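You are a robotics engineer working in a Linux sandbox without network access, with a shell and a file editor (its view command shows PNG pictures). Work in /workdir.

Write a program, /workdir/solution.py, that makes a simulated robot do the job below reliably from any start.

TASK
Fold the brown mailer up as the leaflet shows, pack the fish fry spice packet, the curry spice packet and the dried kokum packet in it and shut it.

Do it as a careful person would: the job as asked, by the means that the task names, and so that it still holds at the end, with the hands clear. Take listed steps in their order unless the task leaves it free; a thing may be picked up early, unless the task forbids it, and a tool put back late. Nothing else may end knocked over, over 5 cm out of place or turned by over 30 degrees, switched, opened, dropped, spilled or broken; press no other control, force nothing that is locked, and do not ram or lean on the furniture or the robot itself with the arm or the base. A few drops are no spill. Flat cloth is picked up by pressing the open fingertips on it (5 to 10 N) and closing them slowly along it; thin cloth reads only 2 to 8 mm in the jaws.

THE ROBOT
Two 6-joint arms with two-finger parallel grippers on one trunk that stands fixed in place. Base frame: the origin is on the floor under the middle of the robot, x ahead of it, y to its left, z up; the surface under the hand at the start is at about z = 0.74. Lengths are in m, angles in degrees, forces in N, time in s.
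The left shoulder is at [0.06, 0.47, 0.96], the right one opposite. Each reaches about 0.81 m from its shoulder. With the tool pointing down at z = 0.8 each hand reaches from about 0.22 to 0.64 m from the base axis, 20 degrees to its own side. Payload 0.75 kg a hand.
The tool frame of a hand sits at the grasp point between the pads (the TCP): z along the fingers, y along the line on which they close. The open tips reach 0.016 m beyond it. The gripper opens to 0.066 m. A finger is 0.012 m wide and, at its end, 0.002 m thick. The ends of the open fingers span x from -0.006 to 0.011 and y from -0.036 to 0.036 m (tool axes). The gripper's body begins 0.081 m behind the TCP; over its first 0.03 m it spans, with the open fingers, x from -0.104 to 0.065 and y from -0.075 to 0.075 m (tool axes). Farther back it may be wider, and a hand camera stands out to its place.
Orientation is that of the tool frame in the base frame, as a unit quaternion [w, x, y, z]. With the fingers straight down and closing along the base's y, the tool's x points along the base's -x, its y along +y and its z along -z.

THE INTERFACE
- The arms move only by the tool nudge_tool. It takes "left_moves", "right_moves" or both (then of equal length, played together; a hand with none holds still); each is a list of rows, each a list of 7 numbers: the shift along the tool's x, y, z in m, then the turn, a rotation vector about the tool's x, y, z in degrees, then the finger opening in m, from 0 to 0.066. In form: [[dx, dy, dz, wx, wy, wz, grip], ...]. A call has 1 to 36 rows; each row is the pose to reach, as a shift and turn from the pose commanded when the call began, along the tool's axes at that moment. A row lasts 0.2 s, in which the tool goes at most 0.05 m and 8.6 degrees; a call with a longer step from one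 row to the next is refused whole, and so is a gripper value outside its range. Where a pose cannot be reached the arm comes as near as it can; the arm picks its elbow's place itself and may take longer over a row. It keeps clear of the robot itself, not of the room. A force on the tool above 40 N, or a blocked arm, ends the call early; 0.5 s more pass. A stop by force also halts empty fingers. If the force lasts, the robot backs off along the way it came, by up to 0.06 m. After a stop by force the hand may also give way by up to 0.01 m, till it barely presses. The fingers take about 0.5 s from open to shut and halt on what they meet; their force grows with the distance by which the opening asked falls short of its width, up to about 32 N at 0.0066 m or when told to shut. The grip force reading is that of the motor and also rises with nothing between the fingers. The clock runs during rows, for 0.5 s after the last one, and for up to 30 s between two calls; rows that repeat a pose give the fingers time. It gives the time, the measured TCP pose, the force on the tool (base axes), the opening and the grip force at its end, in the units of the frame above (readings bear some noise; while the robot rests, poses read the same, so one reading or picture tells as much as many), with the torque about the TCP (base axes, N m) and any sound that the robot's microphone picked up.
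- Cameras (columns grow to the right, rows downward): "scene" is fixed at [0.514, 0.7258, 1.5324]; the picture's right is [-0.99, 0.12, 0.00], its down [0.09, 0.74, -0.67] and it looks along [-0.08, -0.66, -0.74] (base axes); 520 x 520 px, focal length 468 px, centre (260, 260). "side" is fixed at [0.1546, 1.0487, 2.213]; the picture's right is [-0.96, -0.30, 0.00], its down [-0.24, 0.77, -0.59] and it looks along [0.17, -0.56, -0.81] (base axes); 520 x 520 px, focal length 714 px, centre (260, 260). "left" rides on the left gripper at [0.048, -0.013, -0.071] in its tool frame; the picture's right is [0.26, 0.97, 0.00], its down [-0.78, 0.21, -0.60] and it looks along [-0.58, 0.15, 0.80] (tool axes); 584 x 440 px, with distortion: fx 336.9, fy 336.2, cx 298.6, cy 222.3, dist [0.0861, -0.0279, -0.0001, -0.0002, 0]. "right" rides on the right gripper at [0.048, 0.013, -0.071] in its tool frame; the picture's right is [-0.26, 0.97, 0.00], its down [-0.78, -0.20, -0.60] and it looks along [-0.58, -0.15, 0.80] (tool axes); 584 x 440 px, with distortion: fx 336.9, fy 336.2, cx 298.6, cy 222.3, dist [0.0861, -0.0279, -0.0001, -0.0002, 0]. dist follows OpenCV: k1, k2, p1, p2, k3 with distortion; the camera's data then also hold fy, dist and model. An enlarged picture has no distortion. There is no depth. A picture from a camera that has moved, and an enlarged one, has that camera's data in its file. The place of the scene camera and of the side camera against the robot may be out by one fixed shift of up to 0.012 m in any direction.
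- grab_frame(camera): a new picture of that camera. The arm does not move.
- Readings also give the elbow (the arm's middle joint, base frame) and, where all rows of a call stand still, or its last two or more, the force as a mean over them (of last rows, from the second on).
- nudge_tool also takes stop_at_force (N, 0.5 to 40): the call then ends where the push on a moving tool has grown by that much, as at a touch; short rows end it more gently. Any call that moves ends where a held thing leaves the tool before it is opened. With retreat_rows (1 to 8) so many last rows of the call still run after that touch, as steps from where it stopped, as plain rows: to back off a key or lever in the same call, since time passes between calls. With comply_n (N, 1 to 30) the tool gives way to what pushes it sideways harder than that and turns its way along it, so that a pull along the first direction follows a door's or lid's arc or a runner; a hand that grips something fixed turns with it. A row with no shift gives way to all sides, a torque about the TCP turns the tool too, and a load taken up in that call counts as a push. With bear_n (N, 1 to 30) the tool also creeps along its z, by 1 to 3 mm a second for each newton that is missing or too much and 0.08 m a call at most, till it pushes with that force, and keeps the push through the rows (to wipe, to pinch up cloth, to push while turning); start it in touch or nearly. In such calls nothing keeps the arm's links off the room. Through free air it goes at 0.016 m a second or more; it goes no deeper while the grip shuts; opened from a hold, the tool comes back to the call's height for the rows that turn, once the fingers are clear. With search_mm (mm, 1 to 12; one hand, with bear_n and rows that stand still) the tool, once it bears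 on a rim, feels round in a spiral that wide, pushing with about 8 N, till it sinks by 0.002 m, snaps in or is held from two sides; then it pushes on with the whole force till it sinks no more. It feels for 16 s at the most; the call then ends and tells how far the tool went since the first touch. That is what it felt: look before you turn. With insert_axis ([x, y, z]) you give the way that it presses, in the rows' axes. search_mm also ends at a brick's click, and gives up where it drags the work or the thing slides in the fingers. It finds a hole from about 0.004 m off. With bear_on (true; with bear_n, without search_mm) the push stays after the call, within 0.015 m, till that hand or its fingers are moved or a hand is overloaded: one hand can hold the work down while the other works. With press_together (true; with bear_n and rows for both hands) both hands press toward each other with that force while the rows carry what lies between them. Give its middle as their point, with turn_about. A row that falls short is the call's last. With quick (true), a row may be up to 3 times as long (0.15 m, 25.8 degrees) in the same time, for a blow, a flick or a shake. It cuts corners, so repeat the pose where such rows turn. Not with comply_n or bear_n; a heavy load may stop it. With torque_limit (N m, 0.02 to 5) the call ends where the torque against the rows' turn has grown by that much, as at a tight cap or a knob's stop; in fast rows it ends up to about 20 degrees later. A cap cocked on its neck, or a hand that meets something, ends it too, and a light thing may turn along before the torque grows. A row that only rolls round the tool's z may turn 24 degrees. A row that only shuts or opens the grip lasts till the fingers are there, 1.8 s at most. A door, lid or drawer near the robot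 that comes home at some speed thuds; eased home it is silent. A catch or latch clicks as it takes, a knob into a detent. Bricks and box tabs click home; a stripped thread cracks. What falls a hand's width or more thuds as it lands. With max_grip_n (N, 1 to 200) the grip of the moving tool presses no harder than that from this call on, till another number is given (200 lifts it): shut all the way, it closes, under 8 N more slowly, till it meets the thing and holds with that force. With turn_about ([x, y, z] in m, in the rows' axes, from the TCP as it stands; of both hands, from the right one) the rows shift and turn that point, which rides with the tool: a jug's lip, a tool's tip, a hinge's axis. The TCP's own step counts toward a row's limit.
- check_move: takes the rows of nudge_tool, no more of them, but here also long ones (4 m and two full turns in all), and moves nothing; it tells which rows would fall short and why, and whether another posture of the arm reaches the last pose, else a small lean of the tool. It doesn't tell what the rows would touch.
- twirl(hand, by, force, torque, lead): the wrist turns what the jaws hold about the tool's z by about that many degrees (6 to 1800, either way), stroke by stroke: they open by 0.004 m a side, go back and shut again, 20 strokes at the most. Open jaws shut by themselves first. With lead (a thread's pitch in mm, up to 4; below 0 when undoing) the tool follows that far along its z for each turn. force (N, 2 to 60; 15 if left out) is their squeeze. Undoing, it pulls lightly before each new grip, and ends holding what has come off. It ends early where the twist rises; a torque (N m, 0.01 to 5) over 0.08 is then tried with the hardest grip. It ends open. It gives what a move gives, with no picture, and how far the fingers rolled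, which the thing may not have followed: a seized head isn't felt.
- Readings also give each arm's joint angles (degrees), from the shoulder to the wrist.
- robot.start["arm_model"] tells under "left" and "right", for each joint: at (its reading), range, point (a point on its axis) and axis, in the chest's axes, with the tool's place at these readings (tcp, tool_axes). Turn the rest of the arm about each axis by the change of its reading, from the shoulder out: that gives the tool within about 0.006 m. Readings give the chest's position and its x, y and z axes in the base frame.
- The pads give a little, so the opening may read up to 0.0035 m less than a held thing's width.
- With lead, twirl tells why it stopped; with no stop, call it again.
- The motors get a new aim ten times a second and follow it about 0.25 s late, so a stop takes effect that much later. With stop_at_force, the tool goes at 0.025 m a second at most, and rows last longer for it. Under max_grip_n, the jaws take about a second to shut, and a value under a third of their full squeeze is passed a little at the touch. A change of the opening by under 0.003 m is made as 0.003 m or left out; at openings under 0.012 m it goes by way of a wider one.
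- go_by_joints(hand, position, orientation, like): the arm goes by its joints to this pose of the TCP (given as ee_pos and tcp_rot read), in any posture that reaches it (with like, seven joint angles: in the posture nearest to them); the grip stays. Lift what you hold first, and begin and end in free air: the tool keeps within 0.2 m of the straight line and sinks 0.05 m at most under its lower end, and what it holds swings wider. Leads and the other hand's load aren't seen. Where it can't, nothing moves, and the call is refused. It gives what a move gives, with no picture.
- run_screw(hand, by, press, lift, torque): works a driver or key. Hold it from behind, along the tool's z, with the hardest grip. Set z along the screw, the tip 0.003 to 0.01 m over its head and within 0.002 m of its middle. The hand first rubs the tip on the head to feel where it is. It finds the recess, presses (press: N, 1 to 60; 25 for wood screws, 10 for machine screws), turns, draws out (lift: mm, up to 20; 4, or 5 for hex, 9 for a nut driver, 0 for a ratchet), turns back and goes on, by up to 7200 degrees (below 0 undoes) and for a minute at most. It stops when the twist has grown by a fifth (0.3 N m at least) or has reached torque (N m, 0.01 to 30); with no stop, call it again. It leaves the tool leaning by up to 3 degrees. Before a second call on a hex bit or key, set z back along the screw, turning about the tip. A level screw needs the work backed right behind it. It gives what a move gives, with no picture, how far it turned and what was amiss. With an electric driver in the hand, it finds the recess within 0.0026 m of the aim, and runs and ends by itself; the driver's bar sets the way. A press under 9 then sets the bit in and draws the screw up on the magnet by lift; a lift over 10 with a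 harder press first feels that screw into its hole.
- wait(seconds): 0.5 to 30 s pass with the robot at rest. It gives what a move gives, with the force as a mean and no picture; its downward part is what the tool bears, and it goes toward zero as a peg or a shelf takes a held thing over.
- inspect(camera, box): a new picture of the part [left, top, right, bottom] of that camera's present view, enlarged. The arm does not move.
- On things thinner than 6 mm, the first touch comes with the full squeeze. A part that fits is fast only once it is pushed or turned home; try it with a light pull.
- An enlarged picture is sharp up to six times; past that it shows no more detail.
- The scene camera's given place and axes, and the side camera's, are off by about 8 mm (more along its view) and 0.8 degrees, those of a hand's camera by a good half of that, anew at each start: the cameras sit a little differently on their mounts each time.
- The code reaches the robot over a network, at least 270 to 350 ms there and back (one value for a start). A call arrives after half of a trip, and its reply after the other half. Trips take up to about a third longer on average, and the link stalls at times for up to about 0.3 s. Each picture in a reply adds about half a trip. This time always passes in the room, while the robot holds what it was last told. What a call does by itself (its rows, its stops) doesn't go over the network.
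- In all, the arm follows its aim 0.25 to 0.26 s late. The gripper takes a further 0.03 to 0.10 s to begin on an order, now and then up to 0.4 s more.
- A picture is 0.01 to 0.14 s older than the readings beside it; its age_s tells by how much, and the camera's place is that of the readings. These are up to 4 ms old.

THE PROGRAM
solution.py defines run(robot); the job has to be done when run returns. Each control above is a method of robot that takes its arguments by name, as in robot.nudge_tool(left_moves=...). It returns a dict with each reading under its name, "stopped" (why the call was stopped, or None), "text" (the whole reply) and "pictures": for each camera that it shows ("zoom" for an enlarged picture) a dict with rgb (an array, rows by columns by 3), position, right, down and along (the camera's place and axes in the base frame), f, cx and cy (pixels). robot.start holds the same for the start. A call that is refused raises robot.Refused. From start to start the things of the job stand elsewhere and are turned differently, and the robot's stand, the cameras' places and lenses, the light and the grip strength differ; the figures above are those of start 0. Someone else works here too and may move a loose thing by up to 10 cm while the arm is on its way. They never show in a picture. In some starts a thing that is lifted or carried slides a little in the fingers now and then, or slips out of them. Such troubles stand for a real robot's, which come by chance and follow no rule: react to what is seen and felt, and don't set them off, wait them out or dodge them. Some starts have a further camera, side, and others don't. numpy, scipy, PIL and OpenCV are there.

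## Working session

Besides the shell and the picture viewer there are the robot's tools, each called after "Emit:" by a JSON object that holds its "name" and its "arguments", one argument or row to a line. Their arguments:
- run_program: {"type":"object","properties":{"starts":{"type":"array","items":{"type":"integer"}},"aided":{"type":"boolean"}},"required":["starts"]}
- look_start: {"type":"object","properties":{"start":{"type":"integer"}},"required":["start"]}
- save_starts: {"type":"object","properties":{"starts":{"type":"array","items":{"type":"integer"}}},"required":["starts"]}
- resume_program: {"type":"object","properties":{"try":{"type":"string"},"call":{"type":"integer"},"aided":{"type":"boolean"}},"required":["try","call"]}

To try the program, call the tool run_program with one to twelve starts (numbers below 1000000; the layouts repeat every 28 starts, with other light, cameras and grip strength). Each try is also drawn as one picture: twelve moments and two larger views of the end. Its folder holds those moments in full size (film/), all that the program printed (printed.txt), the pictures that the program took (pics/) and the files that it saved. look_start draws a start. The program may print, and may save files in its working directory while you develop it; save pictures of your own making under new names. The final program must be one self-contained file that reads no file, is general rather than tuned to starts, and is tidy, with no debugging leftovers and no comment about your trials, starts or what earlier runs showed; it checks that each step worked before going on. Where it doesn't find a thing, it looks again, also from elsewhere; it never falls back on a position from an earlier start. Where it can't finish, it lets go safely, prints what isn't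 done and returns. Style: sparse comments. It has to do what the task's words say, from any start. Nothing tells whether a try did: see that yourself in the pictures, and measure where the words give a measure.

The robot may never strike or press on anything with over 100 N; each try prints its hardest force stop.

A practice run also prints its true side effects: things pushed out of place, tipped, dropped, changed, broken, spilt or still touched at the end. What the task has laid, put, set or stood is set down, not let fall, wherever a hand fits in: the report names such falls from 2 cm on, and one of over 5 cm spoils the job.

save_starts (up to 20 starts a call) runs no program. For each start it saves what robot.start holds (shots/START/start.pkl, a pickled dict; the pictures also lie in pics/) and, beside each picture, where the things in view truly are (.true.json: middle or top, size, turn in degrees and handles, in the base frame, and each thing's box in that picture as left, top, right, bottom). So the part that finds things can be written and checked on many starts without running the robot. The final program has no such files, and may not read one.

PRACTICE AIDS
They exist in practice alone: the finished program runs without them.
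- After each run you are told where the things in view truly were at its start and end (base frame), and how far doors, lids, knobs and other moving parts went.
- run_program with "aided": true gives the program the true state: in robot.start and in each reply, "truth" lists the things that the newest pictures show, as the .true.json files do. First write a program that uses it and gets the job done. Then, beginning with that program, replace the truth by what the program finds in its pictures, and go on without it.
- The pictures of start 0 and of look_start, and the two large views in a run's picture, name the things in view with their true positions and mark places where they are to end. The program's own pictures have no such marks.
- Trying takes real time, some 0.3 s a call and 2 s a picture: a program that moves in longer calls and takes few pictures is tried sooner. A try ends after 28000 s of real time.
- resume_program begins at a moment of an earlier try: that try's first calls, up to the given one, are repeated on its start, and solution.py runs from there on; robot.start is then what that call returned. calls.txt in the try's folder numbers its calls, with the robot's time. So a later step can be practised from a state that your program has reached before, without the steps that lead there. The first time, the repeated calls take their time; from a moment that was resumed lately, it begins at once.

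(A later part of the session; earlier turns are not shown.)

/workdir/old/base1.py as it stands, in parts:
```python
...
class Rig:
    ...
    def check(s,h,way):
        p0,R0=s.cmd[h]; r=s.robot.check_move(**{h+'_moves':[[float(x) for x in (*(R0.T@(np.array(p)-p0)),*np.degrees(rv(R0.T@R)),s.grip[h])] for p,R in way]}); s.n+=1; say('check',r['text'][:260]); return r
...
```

```bash
cd /workdir && awk '$1+0>=56 && $1+0<=80' runs/073_start17/log.txt | grep -E "^[0-9]+ [0-9]+s l" | cut -c1-100 | head -24; grep -E "look" runs/073_start17/notes.txt | head -8 | cut -c1-100; python3 - <<'E'
import pickle,numpy as np
np.set_printoptions(precision=2,suppress=True,linewidth=200)
for s in (17,12,13,16):
    c=pickle.load(open(f'/workdir/runs/073_start{s}/check.pkl','rb')); b=pickle.loads(c[[k for k in c if k.startswith('back_wall')][-1]]); x=b['scene']['x']; print(s,x[:6],x[6:9]*1e3)
E
```

```text
56 93s l [487 399 823] [ 1  0 -1] F [-3  1  1] w35.7  | 304 231 -1 0/0 lwing=29
57 95s l [486 354 772] [ 0 -1  0] F [0 0 2] w35.7  | 304 231 -1 0/0 lwing=29
58 97s l [485 354 772] [ 0 -1  0] F [-1  1  2] w2.0  | 304 231 -1 0/0 lwing=44
59 105s l [337 363 880] [ 2 -1  1] F [ 5 -4 -1] w2.1  | 303 231 -1 1/0 back=92 lwing=10
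60 107s l [337 363 880] [ 2 -1  1] F [ 4 -2 -1] w2.1  | 302 231 -1 1/0 back=92 lwing=10
61 110s l [429 365 851] [-3  1 -1] F [-4  0  0] w2.0  | 302 231 -1 1/0 back=47 lwing=19
62 111s l [430 365 851] [-2  1 -1] F [-1  0  0] w35.9  | 303 231 -1 1/0 back=44 lwing=21
63 113s l [435 437 883] [2 3 1] F [ 1  0 -3] w35.9  | 303 231 -1 1/0 back=44 lwing=21
65 116s l [263 396 937] [-1 -3  0] F [2 0 0] w65.9  | 302 228 0 1/0 back=43
67 120s l [293 456 850] [-4  0  1] F [1 1 2] w0.0  | 302 228 0 1/0 
68 121s l [291 457 769] [-6  1  1] F [2 1 2] w0.0  | 302 228 0 1/0 
69 122s l [288 457 761] [-9  1  1] F [-12   1  38] w0.0  | 302 228 0 1/0 
70 128s l [434 458 762] [ 1 -1  5] F [-2  0  1] w0.0  | 303 229 -1 1/0 lwing=21
71 130s l [433 456 870] [-2 -2  8] F [ 0 -2 -2] w0.0  | 304 229 -1 0/0 lwing=22
72 132s l [349 394 948] [-4 -2  7] F [4 0 0] w65.8  | 304 229 -1 0/0 lwing=22
74 134s l [297 459 856] [-4  2  7] F [0 0 2] w0.0  | 304 229 -1 0/0 lwing=22
76 137s l [298 459 776] [-3  2  8] F [ 0 -1  1] w0.0  | 304 229 -1 0/0 
77 138s l [294 458 763] [-7  2  3] F [0 0 1] w0.0  | 304 229 -1 0/0 
78 140s l [290 459 765] [-11   2   2] F [ 0  0 -2] w0.0  | 304 229 0 0/0 
79 145s l [435 460 766] [2 1 5] F [-3 -1  0] w0.0  | 336 240 0 10/0 lwing=22
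80 147s l [434 463 872] [0 3 6] F [ 0  0 -1] w0.0  | 337 236 -1 11/0 lwing=22
3 look l 144/m135 1 3 0.0
5 look l 132 4 1 0.3
7 look l 114 4 1 0.2
10 look r 152/m141 -1 3 -0.2
12 look r 177 -1 3 -0.1
21 look l 143/m132 -0 3 -0.4
29 look l 154/m141 -0 3 0.0
34 look l 136 -0 2 -0.1
17 [ 0.16 -0.03  0.05  0.4  -0.2  -0.25] [-0.64  2.16  0.42]
12 [ 0.24  0.52 -0.11 -1.06 -3.8  -1.99] [-1.07  2.26  2.07]
13 [-0.33 -0.18 -0.16  1.31  0.88  1.3 ] [-0.63  3.98 -0.86]
16 [-0.19 -0.17  0.01  2.74 -0.4  -2.22] [-1.37  4.47  0.68]
```

```bash
cd /workdir && python3 - <<'E'
import pickle,numpy as np
C=pickle.load(open('/workdir/runs/073_start17/log.pkl','rb'))
for i in (68,69,70):
    c=C[i]; print(i+1,{k:v for k,v in c.items() if k not in('call','truth') and not k.startswith(('right','chest'))}, len(c['call'][1]['left_moves']))
E
sed -n '/>> front_wall3/,$p' runs/073_start13/notes.txt | sed -E 's/ (lid|tuck|[lr]wing|rbe|rfe)=[^ ]*//g; s/ click 0//' | cut -c1-170 | grep -vE "hover|landed|closed|pushed" | head -40
```

```text
69 {'stopped': None, 'clock': 122.3, 'left_ee_pos': [0.2903, 0.4556, 0.7596], 'left_tcp_rot': [0.061, 0.034, 0.998, 0.0], 'left_contact_force': [-12.1, 1.3, 37.9], 'left_wrist_torque': [0.03, 0.54, -0.02], 'left_width': 0.0, 'left_grasp_force': 19.8, 'left_joint angles': [3.7, 10.8, 0.0, 151.4, -0.7, 10.9, 0.5], 'left_elbow': [0.1741, 0.4629, 1.2441], "left joints allow a turn about the tool's z of": [150.0, -150.0]} 3
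70 {'stopped': None, 'clock': 128.1, 'left_ee_pos': [0.4367, 0.4566, 0.7607], 'left_tcp_rot': [0.077, 0.018, 0.997, 0.0], 'left_contact_force': [-2.2, 0.0, 1.0], 'left_wrist_torque': [0.01, -0.11, -0.01], 'left_width': 0.0, 'left_grasp_force': 0.0, 'left_joint angles': [2.2, 24.7, 0.0, 121.5, -0.5, 25.1, 0.4], 'left_elbow': [0.2402, 0.463, 1.208], "left joints allow a turn about the tool's z of": [170.0, -170.0]} 22
71 {'stopped': None, 'clock': 129.9, 'left_ee_pos': [0.4351, 0.455, 0.8683], 'left_tcp_rot': [0.075, 0.014, 0.997, 0.0], 'left_contact_force': [-0.2, -1.7, -2.3], 'left_wrist_torque': [0.03, -0.1, -0.03], 'left_width': 0.0, 'left_grasp_force': 0.1, 'left_joint angles': [2.4, 9.1, 0.0, 118.0, -0.3, 44.4, 1.0], 'left_elbow': [0.166, 0.4649, 1.2472], "left joints allow a turn about the tool's z of": [170.0, -170.0]} 5
115 214s >> front_wall3
120 look l 126 0 1 -0.2 back=78(77) lbe=-16?
hold off [-5. -1.  4.]
125 pried -8.3/0.2 -0.7/0.6 25.9/42.9 | 393 232 -1 -3/0 back=77 lfe=63
128 look l 95/104/105 -0 1 0.4 back=78(77) lfe=27(29) lbe=-16?
131 pinched 2.1 | 393 232 -1 -3/0 back=77 lfe=50
132 farthest w 6.6 | 398 233 2 -5/1 back=77 front=42 lbe=-12 lfe=44 rout=2
137 look l 66/110 -2 2 -0.2 front=20(19) back=77(77) lfe=29(30) lbe=-15
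141 look l 112 -2 1 -0.2 front=20(19) back=77(77) lfe=29(30) lbe=-15
hold off [ 1. -3.  5.]
146 front held | 400 231 -1 -6/0 back=76 front=139 lbe=-12 lfe=-8
150 look l -33/55/95/111/m51/m54/m112/m103 -1 0 -0.1 front=83(81) back=76(76) lfe=2(3) lbe=-13
153 294s >> hold_front3
155 look l 169 -1 2 -0.0 front=83 back=76 lfe=2(3) lbe=-11
158 front pinched 2.4 | 401 230 0 -6/0 back=74 front=89 lfe=3
160 look l 160/m145 -1 1 -0.0 front=89(89) back=75(74) lfe=3(3) lbe=-11
160 303s >> left_ears3
163 flap pinched 3.8 | 403 227 0 -8/0 back=74 front=89 lbe=-12 lfe=172
164 flap free | 403 227 0 -8/0 back=74 front=89 lbe=-12 lfe=93
166 look l 138 -1 1 0.3 front=89(89) back=74(74) lfe=97(93) lbe=-11
169 flap pinched 3.8 | 404 226 -1 -9/0 back=88 front=90 lbe=172 lfe=93
170 flap free | 404 226 -1 -9/0 front=90 lbe=94 lfe=93
172 look l 111 -1 1 0.7 front=90(90) back=81(80) lfe=98(93) lbe=96(94)
172 329s >> left_side3
174 look l 37/19/23/20/114/125/122 -0 -0 0.6 front=89(90) back=81(80) lfe=97(93) lbe=94 lin=6(1)?
179 pried -7.2/1.3 -0.3/1.9 23.2/49.6 | 403 225 0 -8/0 back=80 front=90 lbe=94 lfe=93 lin=24 ltop=23
182 look l 66/67/67 2 -2 -0.0 front=90(90) back=81(80) lfe=96(93) lbe=95 lin=11(6)?
185 rolled | 404 225 -1 -8/0 back=78 front=90 lbe=92 lfe=93 lin=84 lout=90 ltop=74
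185 358s >> left_latch3
187 pinched up [-19.1 107.5  13.8] low [-19.   99.1  13.8] F [1. 0. 0.] | 403 226 -1 -8/0 back=79 front=90 lbe=90 lfe=90 lin=111 lout=90 ltop=69
190 dragged up [-21.1 119.   11.8] low [-21.1  99.4  11.7] F [-0. -6.  5.] | 402 227 -1 -8/0 back=79 front=90 lbe=90 lfe=90 lin=115 lout=90 ltop=64
195 pressed up [ 32.2 102.5  78.5] low [-10.   94.1  55.9] F [-4. -8. 28.] | 402 227 -1 -7/0 back=80 front=89 lbe=90 lfe=90 lin=112 lout=90 ltop=68
197 pressed up [ 30.1 101.   77. ] low [-12.6  95.6  54.4] F [-6. -8. 29.] | 400 229 -1 -6/0 back=80 front=89 lbe=90 lfe=90 lin=110 lout=90 ltop=70
201 pinched up [-18.9 109.4  14.1] low [-18.7 101.   14. ] F [ 3.  1. -4.] | 399 229 -1 -6/0 back=80 front=89 lbe=90 lfe=90 lin=116 lout=90 ltop=64
204 dragged up [-20.6 120.1  11.9] low [-20.5 100.9  11.8] F [-0. -6.  4.] | 399 229 -1 -5/0 back=80 front=89 lbe=90 lfe=90 lin=116 lout=90 ltop=63
209 pressed up [ 32.6 104.6  77.6] low [-10.8  95.9  54.5] F [-5. -7. 30.] | 399 229 -1 -5/0 back=80 front=88 lbe=89 lfe=90 lin=109 lout=90 ltop=71
211 pressed up [ 30.6 101.9  76.1] low [-12.8  96.3  53.2] F [-5. -7. 26.] | 399 230 -1 -5/0 back=81 front=88 lbe=90 lfe=89 lin=104 lout=90 ltop=76
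215 pinched up [-18.6 109.8  12.5] low [-18.4 101.4  12.4] F [3. 2. 0.] | 398 229 0 -5/0 back=81 front=90 lbe=90 lfe=90 lin=108 lout=90 ltop=72
218 dragged up [-21.4 121.   11.3] low [-21.4 101.4  11.3] F [ 0. -5.  4.] | 398 230 -1 -5/0 back=81 front=90 lbe=90 lfe=90 lin=110 lout=90 ltop=70
223 pressed up [ 32.1 105.   77.4] low [-10.7  96.3  54.6] F [-5. -7. 28.] | 398 230 -1 -5/0 back=80 front=88 lbe=89 lfe=90 lin=107 lout=90 ltop=73
```

```bash
cd /workdir && for r in 073_start13 072_start6 073_start16 073_start14 073_start19 073_start12 073_start15 073_start9 073_start1 073_start20; do n=$(grep -E "farthest.*back=1[34]|farthest.*back=15" runs/$r/notes.txt | head -1 | cut -d' ' -f1); echo "$r $(grep -E "^$((n-1)) pinched" runs/$r/notes.txt | sed 's/.*| //' | cut -c1-22) -> $(grep -E "^$n [0-9]+s l" runs/$r/log.txt | cut -d' ' -f4- | sed -E 's/ (tuck|[lr]wing|rbe)=[^ ]*//g' | cut -c1-100) | ears: $(sed -n '/>> left_side/,$p' runs/$r/notes.txt | grep -m1 rolled | grep -oE "back=[0-9]+") presses $(sed -n '/>> left_latch/,/>> right_ears/p' runs/$r/notes.txt | grep -c pressed)"; done
```

```text
073_start13  -> [392 369 840] [ 2  1 15] F [-4  3 17] w2.8  | 391 238 -1 -1/0 back=146 lbe=-27 lid=-56 | ears: back=78 presses 6
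072_start6  -> [374 373 840] [ 3  1 14] F [-2  4 19] w2.6  | 380 245 -1 2/0 back=148 lbe=-29 lid=-56 | ears: back=79 presses 5
073_start16  -> [395 371 843] [ 4  1 17] F [-2  2 18] w2.8  | 395 242 -1 -1/0 back=149 lbe=-34 lid=-58 | ears: back=81 presses 2
073_start14  -> [400 372 841] [ 1  2 16] F [-5  5 18] w2.8  | 390 243 -1 0/0 back=149 lbe=-35 lid=-59 | ears: back=81 presses 2
073_start19  -> [402 371 841] [ 3  1 16] F [-4  4 18] w2.7  | 393 236 -1 -2/0 back=150 lbe=-40 lid=-60 | ears: back=80 presses 3
073_start12  -> [393 372 842] [ 0  1 16] F [-5  6 23] w2.9  | 382 240 -1 1/0 back=150 lbe=-38 lid=-61 | ears: back=82 presses 2
073_start15  -> [404 374 842] [ 2  3 16] F [-5  6 21] w2.9  | 402 239 -1 -3/0 back=150 lbe=-41 lid=-60 | ears: back=82 presses 2
073_start9  -> [400 368 841] [-1  0 16] F [-7  5 20] w2.8  | 401 238 -1 -1/0 back=149 lbe=-37 lid=-61 | ears: back=81 presses 1
073_start1  -> [389 375 840] [-1  2 15] F [-7  4 19] w2.8  | 384 247 -1 0/0 back=150 lbe=-38 lid=-60 | ears: back=82 presses 2
073_start20  -> [403 371 842] [ 1  1 17] F [-5  5 23] w3.2  | 392 238 -1 -3/0 back=150 lbe=-37 lid=-63 | ears: back=80 presses 2
```

```bash
cd /workdir && python3 - <<'E'
import pickle,re
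for run,a,b in (('073_start13',184,228),('072_start6',148,185)):
    C=pickle.load(open(f'/workdir/runs/{run}/log.pkl','rb')); N={int(l.split()[0]):l.split()[1] for l in open(f'/workdir/runs/{run}/notes.txt') if l[0].isdigit() and '>>' not in l}
    out=[]
    for i in range(a,min(b,len(C))):
        T={t['name'][13:]:t.get('now') for t in C[i].get('truth') or []}
        if i+1 in N: out.append('%s %s/%s/%s'%(N[i+1][:4],T.get('back wall'),T.get('left wall top'),T.get('left inner wall')))
    print(run,' | '.join(out))
E
```

```text
073_start13 roll 78.5/73.5/84.2 | pinc 78.7/69.2/110.8 | push 78.9/64.6/115.2 | drag 79.1/64.5/115.4 | hove 79.2/47.0/105.5 | land 79.2/61.7/115.0 | clos 79.3/63.7/116.1 | pres 79.5/67.6/112.0 | clos 79.7/66.5/113.4 | pres 79.9/69.7/110.3 | pinc 79.9/64.4/115.5 | push 79.9/62.9/116.9 | drag 79.9/63.4/116.3 | hove 79.8/45.3/100.4 | land 79.9/60.2/114.7 | clos 79.9/66.2/113.6 | pres 80.1/71.2/108.7 | clos 80.3/69.6/110.5 | pres 80.6/76.1/104.1 | pinc 80.7/72.0/108.1 | push 80.7/70.2/109.9 | drag 80.7/70.1/109.9 | hove 80.2/46.0/100.5 | land 80.2/59.1/116.8 | clos 80.2/67.6/112.3 | pres 80.4/72.8/107.3 | clos 80.6/71.2/108.9 | pres 80.9/78.7/101.4
072_start6 push 79.7/65.3/114.6 | drag 79.7/65.6/114.3 | hove 79.7/46.9/99.9 | land 79.8/58.5/118.3 | clos 79.8/61.7/118.0 | pres 79.9/70.1/109.7 | clos 80.1/68.8/111.2 | pres 80.3/71.3/108.8 | pinc 80.3/64.0/115.9 | push 80.3/62.7/117.1 | drag 80.3/63.4/116.3 | hove 80.3/44.3/99.2 | land 80.4/57.4/118.4 | clos 80.4/64.4/115.4 | pres 80.6/74.4/105.8 | clos 80.8/76.6/103.6 | pres 80.9/79.3/100.9 | pinc 81.1/74.6/105.6 | push 81.1/73.2/106.9 | drag 81.1/73.0/107.1 | hove 81.1/71.8/107.4 | land 81.1/71.9/108.2 | clos 81.1/71.9/108.2 | pres 81.3/80.9/99.4
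```

```bash
cd /workdir && wc -l src/*.py && cat mk.sh && cat src/a_core.py
```

```text
  304 src/a_core.py
   52 src/b_model.py
  385 src/c_sight.py
   58 src/d_packets.py
  836 src/m_steps.py
   15 src/n_run.py
   89 src/z_dev.py
 1739 total
#!/usr/bin/env python3
# ./mk.sh [stop=STAGE] [from=RUNPREFIX:CHECKPOINT[:STAGE]]
import sys,glob,pickle,base64,ast
if sys.argv[1:]==['final']:
    import re
    s=''.join(l for f in sorted(glob.glob('/workdir/src/[a-x]*.py')) for l in open(f) if not l.rstrip().endswith('#dev'))
    s=re.sub(r'\n\n\n(    def )',r'\n\n\1',s); ast.parse(s)
    assert not re.search(r'\b(note|say|zoom|mark|BEFORE|SHOTS|terr)\b|self\.m\(',s),re.findall(r'.*\b(?:note|say|zoom|mark|BEFORE|SHOTS|terr)\b.*',s)
    open('/workdir/solution.py','w').write(s); print(s.count('\n'),'lines'); sys.exit()
o=dict(a.split('=') for a in sys.argv[1:]); s=''.join(open(f).read() for f in sorted(glob.glob('/workdir/src/*.py'))); R=None
if 'from' in o:
    r,c,*st=o['from'].split(':'); d=sorted(glob.glob(f'/workdir/runs/{r}*'))[-1]; b=pickle.load(open(d+'/check.pkl','rb'))[c]; R=((st or [c])[0],base64.b64encode(b).decode()); print('resume',d.split('/')[-1],'call',pickle.loads(b)['n'])
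s+=f'TRIES={o.get("tries",2)}\nSTOP={o.get("stop")!r}\nRESUME={R!r}\n'; ast.parse(s); open('/workdir/solution.py','w').write(s)
"""Folds a roll-end mailer, packs three packets into it and shuts it."""
import re
from itertools import product

import cv2
import numpy as np
from scipy.linalg import block_diag
from scipy.ndimage import gaussian_filter1d, minimum_filter1d
from scipy.optimize import least_squares
from scipy.spatial.transform import Rotation

TABLE = 0.74
OPEN = 0.066
TIP = np.array([0.0028, 0, 0.016])
UP = np.array([0.0, 0.0, 1.0])


class Trouble(Exception):
    """A step that could not be done."""


def rot(vector):
    return cv2.Rodrigues(np.asarray(vector, float))[0]


def rotvec(matrix):
    return Rotation.from_matrix(matrix).as_rotvec()


def rot_y(degrees):
    c, s = np.cos(np.radians(degrees)), np.sin(np.radians(degrees))
    return np.array([[c, 0, s], [0, 1, 0], [-s, 0, c]])


def rot_z(degrees):
    c, s = np.cos(np.radians(degrees)), np.sin(np.radians(degrees))
    return np.array([[c, -s, 0], [s, c, 0], [0, 0, 1]])


def tool(heading, tilt=0, roll=0):
    """Tool axes: the fingers lean out of the vertical by tilt, towards heading."""
    return rot_z(heading) @ rot_y(180 - tilt) @ rot_z(roll)


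def lowest(axes):
    """How far a fingertip's lowest corner lies under its middle."""
    return np.abs(axes[2, :2]) @ [0.0047, 0.002]


def clear_of_stand(p, axes):
    """Whether the gripper's body keeps off the robot's stand."""
    corners = p + np.array(list(product((-0.03, 0.06), (-0.075, 0.075), (-0.081, -0.115)))) @ axes.T
    return np.maximum(corners[:, 0] - 0.175, corners[:, 2] - 0.835).min() > 0


def between(a, b, step, turn):
    """Poses (position, axes, opening) after a, up to b, in even steps."""
    w = rotvec(a[1].T @ b[1])
    n = int(np.ceil(max(1, np.linalg.norm(b[0] - a[0]) / step, np.degrees(np.linalg.norm(w)) / turn)))
    return [(a[0] + (b[0] - a[0]) * t, a[1] @ rot(w * t), a[2] + (b[2] - a[2]) * t)
            for t in np.arange(1, n + 1) / n]


# ---------------------------------------------------------------- arms

class Arm:
    """One arm, with its sag, joint friction and softness allowed for."""

    UPPER, BEND, FORE, HAND = 0.30594, 11.31, 0.3, 0.1996
    LOW = np.array([-172, -100, 5, -172, 8, -172])
    HIGH = np.array([172, 68, 175, 172, 123, 172])
    STIFFNESS = np.array([1.1, 5.5, 4.3, 1.0, 1.0, 0.2])

    def __init__(self, rig, name):
        self.rig, self.name = rig, name
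        self.side = 1 if name == 'left' else -1
        self.shoulder = np.array([0.06, 0.47 * self.side, 0.96])
        self.error = np.zeros(9)
        self.way = np.zeros(6)
        self.reset(min(OPEN, self.width()))

    def reset(self, grip):
        self.sent, self.aim = (*self.reading(), grip), (*self.read(), grip)
        self.q = self.strained = self.joints()
        self.push, self.unsure = np.zeros(3), True

    def reading(self):
        w, x, y, z = self.rig.state[self.name + '_tcp_rot']
        return np.array(self.rig.state[self.name + '_ee_pos']), Rotation.from_quat([x, y, z, w]).as_matrix()

    def read(self, error=None):
        """Where the tool truly is, given the errors of the six joint readings and of the shoulder's place."""
        error = self.error if error is None else error
        p, axes = self.reading()
        (a, plain), (b, true) = self.links(self.joints())[:2], self.links(self.joints() + error[:6])[:2]
        return p + b - a + error[6:], true @ plain.T @ axes

    def tip(self, finger=0):
        """Where one fingertip, or the middle between both, truly is."""
        p, axes = self.read()
        return p + axes @ (TIP + [0, self.side * finger * self.width() / 2, 0])

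    def joints(self):
        return np.delete(self.rig.state[self.name + '_joint angles'], 2)

    def width(self):
        return self.rig.state[self.name + '_width']

    def force(self):
        return np.array(self.rig.state[self.name + '_contact_force'])

    def links(self, q):
        """Tool position and axes, and each joint's point and axis."""
        waist = rot_z(-self.side * q[0])
        upper = waist @ rot_y(q[1])
        fore = upper @ rot_y(q[2])
        rolled = fore @ rot_z(-self.side * q[3])
        axes = rolled @ rot_y(q[4]) @ rot_z(-self.side * q[5])
        elbow = self.shoulder + upper @ [0.06, 0, 0.3]
        wrist = elbow + fore[:, 2] * self.FORE
        points = np.array([self.shoulder, self.shoulder, elbow, wrist, wrist, wrist])
        spins = np.array([-self.side * UP, waist[:, 1], waist[:, 1], -self.side * fore[:, 2],
                          rolled[:, 1], -self.side * axes[:, 2]])
        return wrist + axes[:, 2] * self.HAND, axes, points, spins

    def solve(self, p, axes, slack=0):
        """Joint readings for a true tool pose, or None; the last joint may stay short by slack."""
        d = p - self.error[6:] - axes[:, 2] * self.HAND - self.shoulder
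        span = np.linalg.norm(d)
        if not 0.12 < span < self.UPPER + self.FORE - 0.006:
            return None
        heading = np.degrees(np.arctan2(d[1], d[0]))
        slope = np.degrees(np.arccos(d[2] / span))
        upper, fore = (np.degrees(np.arccos((a * a + span * span - b * b) / (2 * a * span)))
                       for a, b in ((self.UPPER, self.FORE), (self.FORE, self.UPPER)))
        lift = slope - upper - self.BEND
        m = (rot_z(heading) @ rot_y(slope + fore)).T @ axes
        a, b, c = np.degrees([np.arctan2(m[1, 2], m[0, 2]), np.arccos(np.clip(m[2, 2], -1, 1)),
                              np.arctan2(m[2, 1], -m[2, 0])])
        q = np.array([-self.side * heading, lift, slope + fore - lift, -self.side * a, b, -self.side * c])
        q -= self.error[:6]
        q[5] = np.clip(q[5], -170, 170) if abs(q[5]) < 170 + slack else q[5]
        return q if np.all((q > self.LOW) & (q < self.HIGH)) else None

    def nearest(self, p, axes):
        """Joint readings for a pose, with the tool leaning a little about its tip where that is needed to reach."""
        tip = p + axes @ TIP
        spin = np.cross(axes[:, 2], tip - self.shoulder)
        for lean in np.arange(0, 12, 0.5):
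            leaning = rot(spin * np.radians(lean) / np.linalg.norm(spin)) @ axes
            q = self.solve(tip - leaning @ TIP, leaning, 9)
            if q is not None:
                if lean or abs(q[5]) == 170: say('LEAN', self.name, lean, q[5].round(), tip.round(2))  #dev
                return q
        raise Trouble(f'the {self.name} hand cannot reach {p.round(2)}')

    def pointing(self, tip):
        """An easy pose with the shut fingers' tip at a point."""
        out = (tip - self.shoulder)[:2]
        axes = tool(np.degrees(np.arctan2(out[1], out[0])), np.interp(np.linalg.norm(out), (0.45, 0.72), (8, 40)))
        return tip - axes @ TIP, axes, 0.0

    def viewing(self, point, heading, slant, distance):
        """Pose from which the hand's camera sees a point between the open fingers."""
        axes = tool(heading, slant - 27)
        p = point - axes @ (np.array([-0.455, 0.117 * self.side, 0.883]) * distance + [0.048, -0.013 * self.side, -0.071])
        wrist = p - axes[:, 2] * self.HAND - self.shoulder
        out = np.linalg.norm(wrist[:2])
        excess = 1 - np.clip(out, 0.165, np.sqrt(0.58 ** 2 - wrist[2] ** 2)) / out
        return p - wrist * [excess, excess, 0], axes, OPEN

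    def command(self, pose, push):
        """The pose to ask for so that the arm rests at pose and pushes with push."""
        q = self.nearest(*pose[:2])
        p, _, points, spins = self.links(q)
        lever = np.cross(spins, p - points)
        strained = q + lever @ push / self.STIFFNESS
        self.way = np.clip(self.way + (strained - self.strained) / 0.1, -1, 1)
        self.q, self.strained = q, strained
        elbow, wrist, hand = (np.hypot(*(x - self.shoulder)[:2]) for x in (points[2], points[3], p))
        load = 0.4 * elbow + 0.4 * wrist + 0.2 * hand
        sag = np.array([0, 3.35 * load, 1.35 * (0.7 * wrist + 0.3 * hand - elbow),
                        -1.5 * lever[3, 2], -lever[4, 2], 0])
        friction = np.array([0.15, 0.05 + 2 * load, 0.43, 0.18, 0.2, 0.18])
        return (*self.links(strained - sag + friction * self.way)[:2], pose[2])

    def rows(self, poses, push=(0, 0, 0), step=0.035, turn=7.5, dwell=0):
        """Rows through the poses; the push goes over evenly into the new one."""
        path = [self.aim]
        for pose in poses:
            path += between(path[-1], pose, step, turn)
        quick = 3 if step > 0.05 else 1
        rows = [self.sent]
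        for i, pose in enumerate(path[1:], 1):
            now = self.push + (np.array(push) - self.push) * i / (len(path) - 1)
            rows += between(rows[-1], self.command(pose, now), 0.049 * quick, 8.5 * quick)
        self.aim, self.sent, self.push = path[-1], rows[-1], np.array(push, float)
        return rows[1:] + rows[-1:] * round(dwell / 0.2)

    def go(self, *poses, **options):
        self.rig.go({self: poses}, **options)

    def settle(self):
        """Work off an error that friction has left, by stepping aside and back."""
        error = self.read()[0] - self.aim[0]
        if np.linalg.norm(error) > 0.002:
            self.go(self.shifted(-error * 0.005 / np.linalg.norm(error)), self.aim, step=0.003)

    def grip(self, opening, force=200):
        self.rig.play({self: (self.sent, self.rows([self.shifted(grip=opening)], self.push, dwell=0.4))}, max_grip_n=force)

    def shifted(self, shift=(0, 0, 0), grip=None):
        return self.aim[0] + shift, self.aim[1], self.aim[2] if grip is None else grip

    def route(self, pose):
        """Poses on the straight way in joint space to a pose."""
        goal = self.nearest(*pose[:2])
        n = int(np.abs(goal - self.q).max() / 17) + 1
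        poses = []
        for t in np.arange(1, n + 1) / n:
            p, axes = self.links(self.q + (goal - self.q) * t + self.error[:6])[:2]
            p += self.error[6:]
            p[2] = max(p[2], min(pose[0][2], self.aim[0][2]))
            poses.append((p, axes, pose[2]))
        return poses

    def travel(self, pose):
        self.rig.travel({self: pose})

    def jump(self, pose):
        """Go by joints, after which the commanded pose is known exactly."""
        p, axes, _ = self.command(pose, np.zeros(3))
        x, y, z, w = map(float, Rotation.from_matrix(axes).as_quat())
        self.rig.call('go_by_joints', hand=self.name, position=p.tolist(), orientation=[w, x, y, z],
                      like=np.insert(self.q, 2, 0).tolist())
        self.sent, self.aim, self.push = (p, axes, self.aim[2]), (*pose[:2], self.aim[2]), np.zeros(3)
        self.unsure = False
        self.rig.log([self])  #dev


class Rig:
    """The robot's two arms and its latest readings."""

    def __init__(self, robot):
        self.robot, self.state = robot, robot.start
        self.left, self.right = Arm(self, 'left'), Arm(self, 'right')
        self.clicks = 0

    def call(self, control, **arguments):
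        try:
            self.state = getattr(self.robot, control)(**arguments)
        except self.robot.Refused as refusal:
            self.restart(self.left, self.right)
            raise Trouble(f'a move was refused: {refusal}') from None

    def restart(self, *stopped):
        """A stop leaves both arms slack: go on from their readings, and let the other hand press again."""
        pressing = {arm: (arm.aim, arm.push) for arm in (self.left, self.right) if arm not in stopped and arm.push.any()}
        for arm in (self.left, self.right):
            arm.reset(arm.aim[2])
        for arm, (aim, push) in pressing.items():
            arm.go(aim, push=push)

    def play(self, moves, **options):
        """Play the rows of one or both arms: {arm: (pose commanded before, rows)}."""
        count = max(len(rows) for _, rows in moves.values())
        left = {arm: [start] + rows + rows[-1:] * (count - len(rows)) for arm, (start, rows) in moves.items()}
        while count > 0:
            call = {arm.name + '_moves': [
                [*map(float, (*(axes.T @ (q - p)), *np.degrees(rotvec(axes.T @ r)), np.clip(grip, 0, OPEN)))]
                for q, r, grip in rows[:36]] for arm, ((p, axes, _), *rows) in left.items()}
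            self.call('nudge_tool', **call, **options)
            self.log(moves)  #dev
            self.clicks += 'click' in self.state.get('heard', '')
            short = {arm: text for arm in left for key, text in self.state.items() if arm.name + ' hand out of reach' in key}
            for arm in short:
                arm.unsure = True
            stop = self.state['stopped']
            if not stop:
                done = min([int(re.search(r'\d+', text)[0]) for text in short.values()], default=36)
                left = {arm: rows[done:] for arm, rows in left.items()}
            elif 'left the tool' in stop:
                row = int(re.search(r'row (\d+)', stop)[1])
                left = {arm: left[arm][max(1, row - 1):] if arm in left else [arm.sent] * (count + 2 - max(2, row))
                        for arm in (self.left, self.right)}
                left = {arm: [(*arm.reading(), rows[0][2])] + rows for arm, rows in left.items()}
            else:
                self.restart(*moves)
                raise Trouble('a move was cut short')
            count = min(map(len, left.values())) - 1

    def go(self, paths, push=(0, 0, 0), **options):
        """Move one or both arms through their poses: {arm: poses}."""
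        self.play({arm: (arm.sent, arm.rows(poses, push[arm] if isinstance(push, dict) else push, **options))
                   for arm, poses in paths.items()})

    def travel(self, goals):
        """Move one or both arms quickly through free air: {arm: pose}."""
        self.play({arm: (arm.sent, arm.rows(arm.route(pose), step=0.09, turn=22, dwell=0.2))
                   for arm, pose in goals.items()}, quick=True)
        for arm in goals:
            if arm.unsure or np.linalg.norm(arm.read()[0] - arm.aim[0]) > 0.009:
                note('jump', arm.name, arm.unsure, ((arm.read()[0] - arm.aim[0]) * 1e3).round())  #dev
                arm.jump(arm.aim)
```

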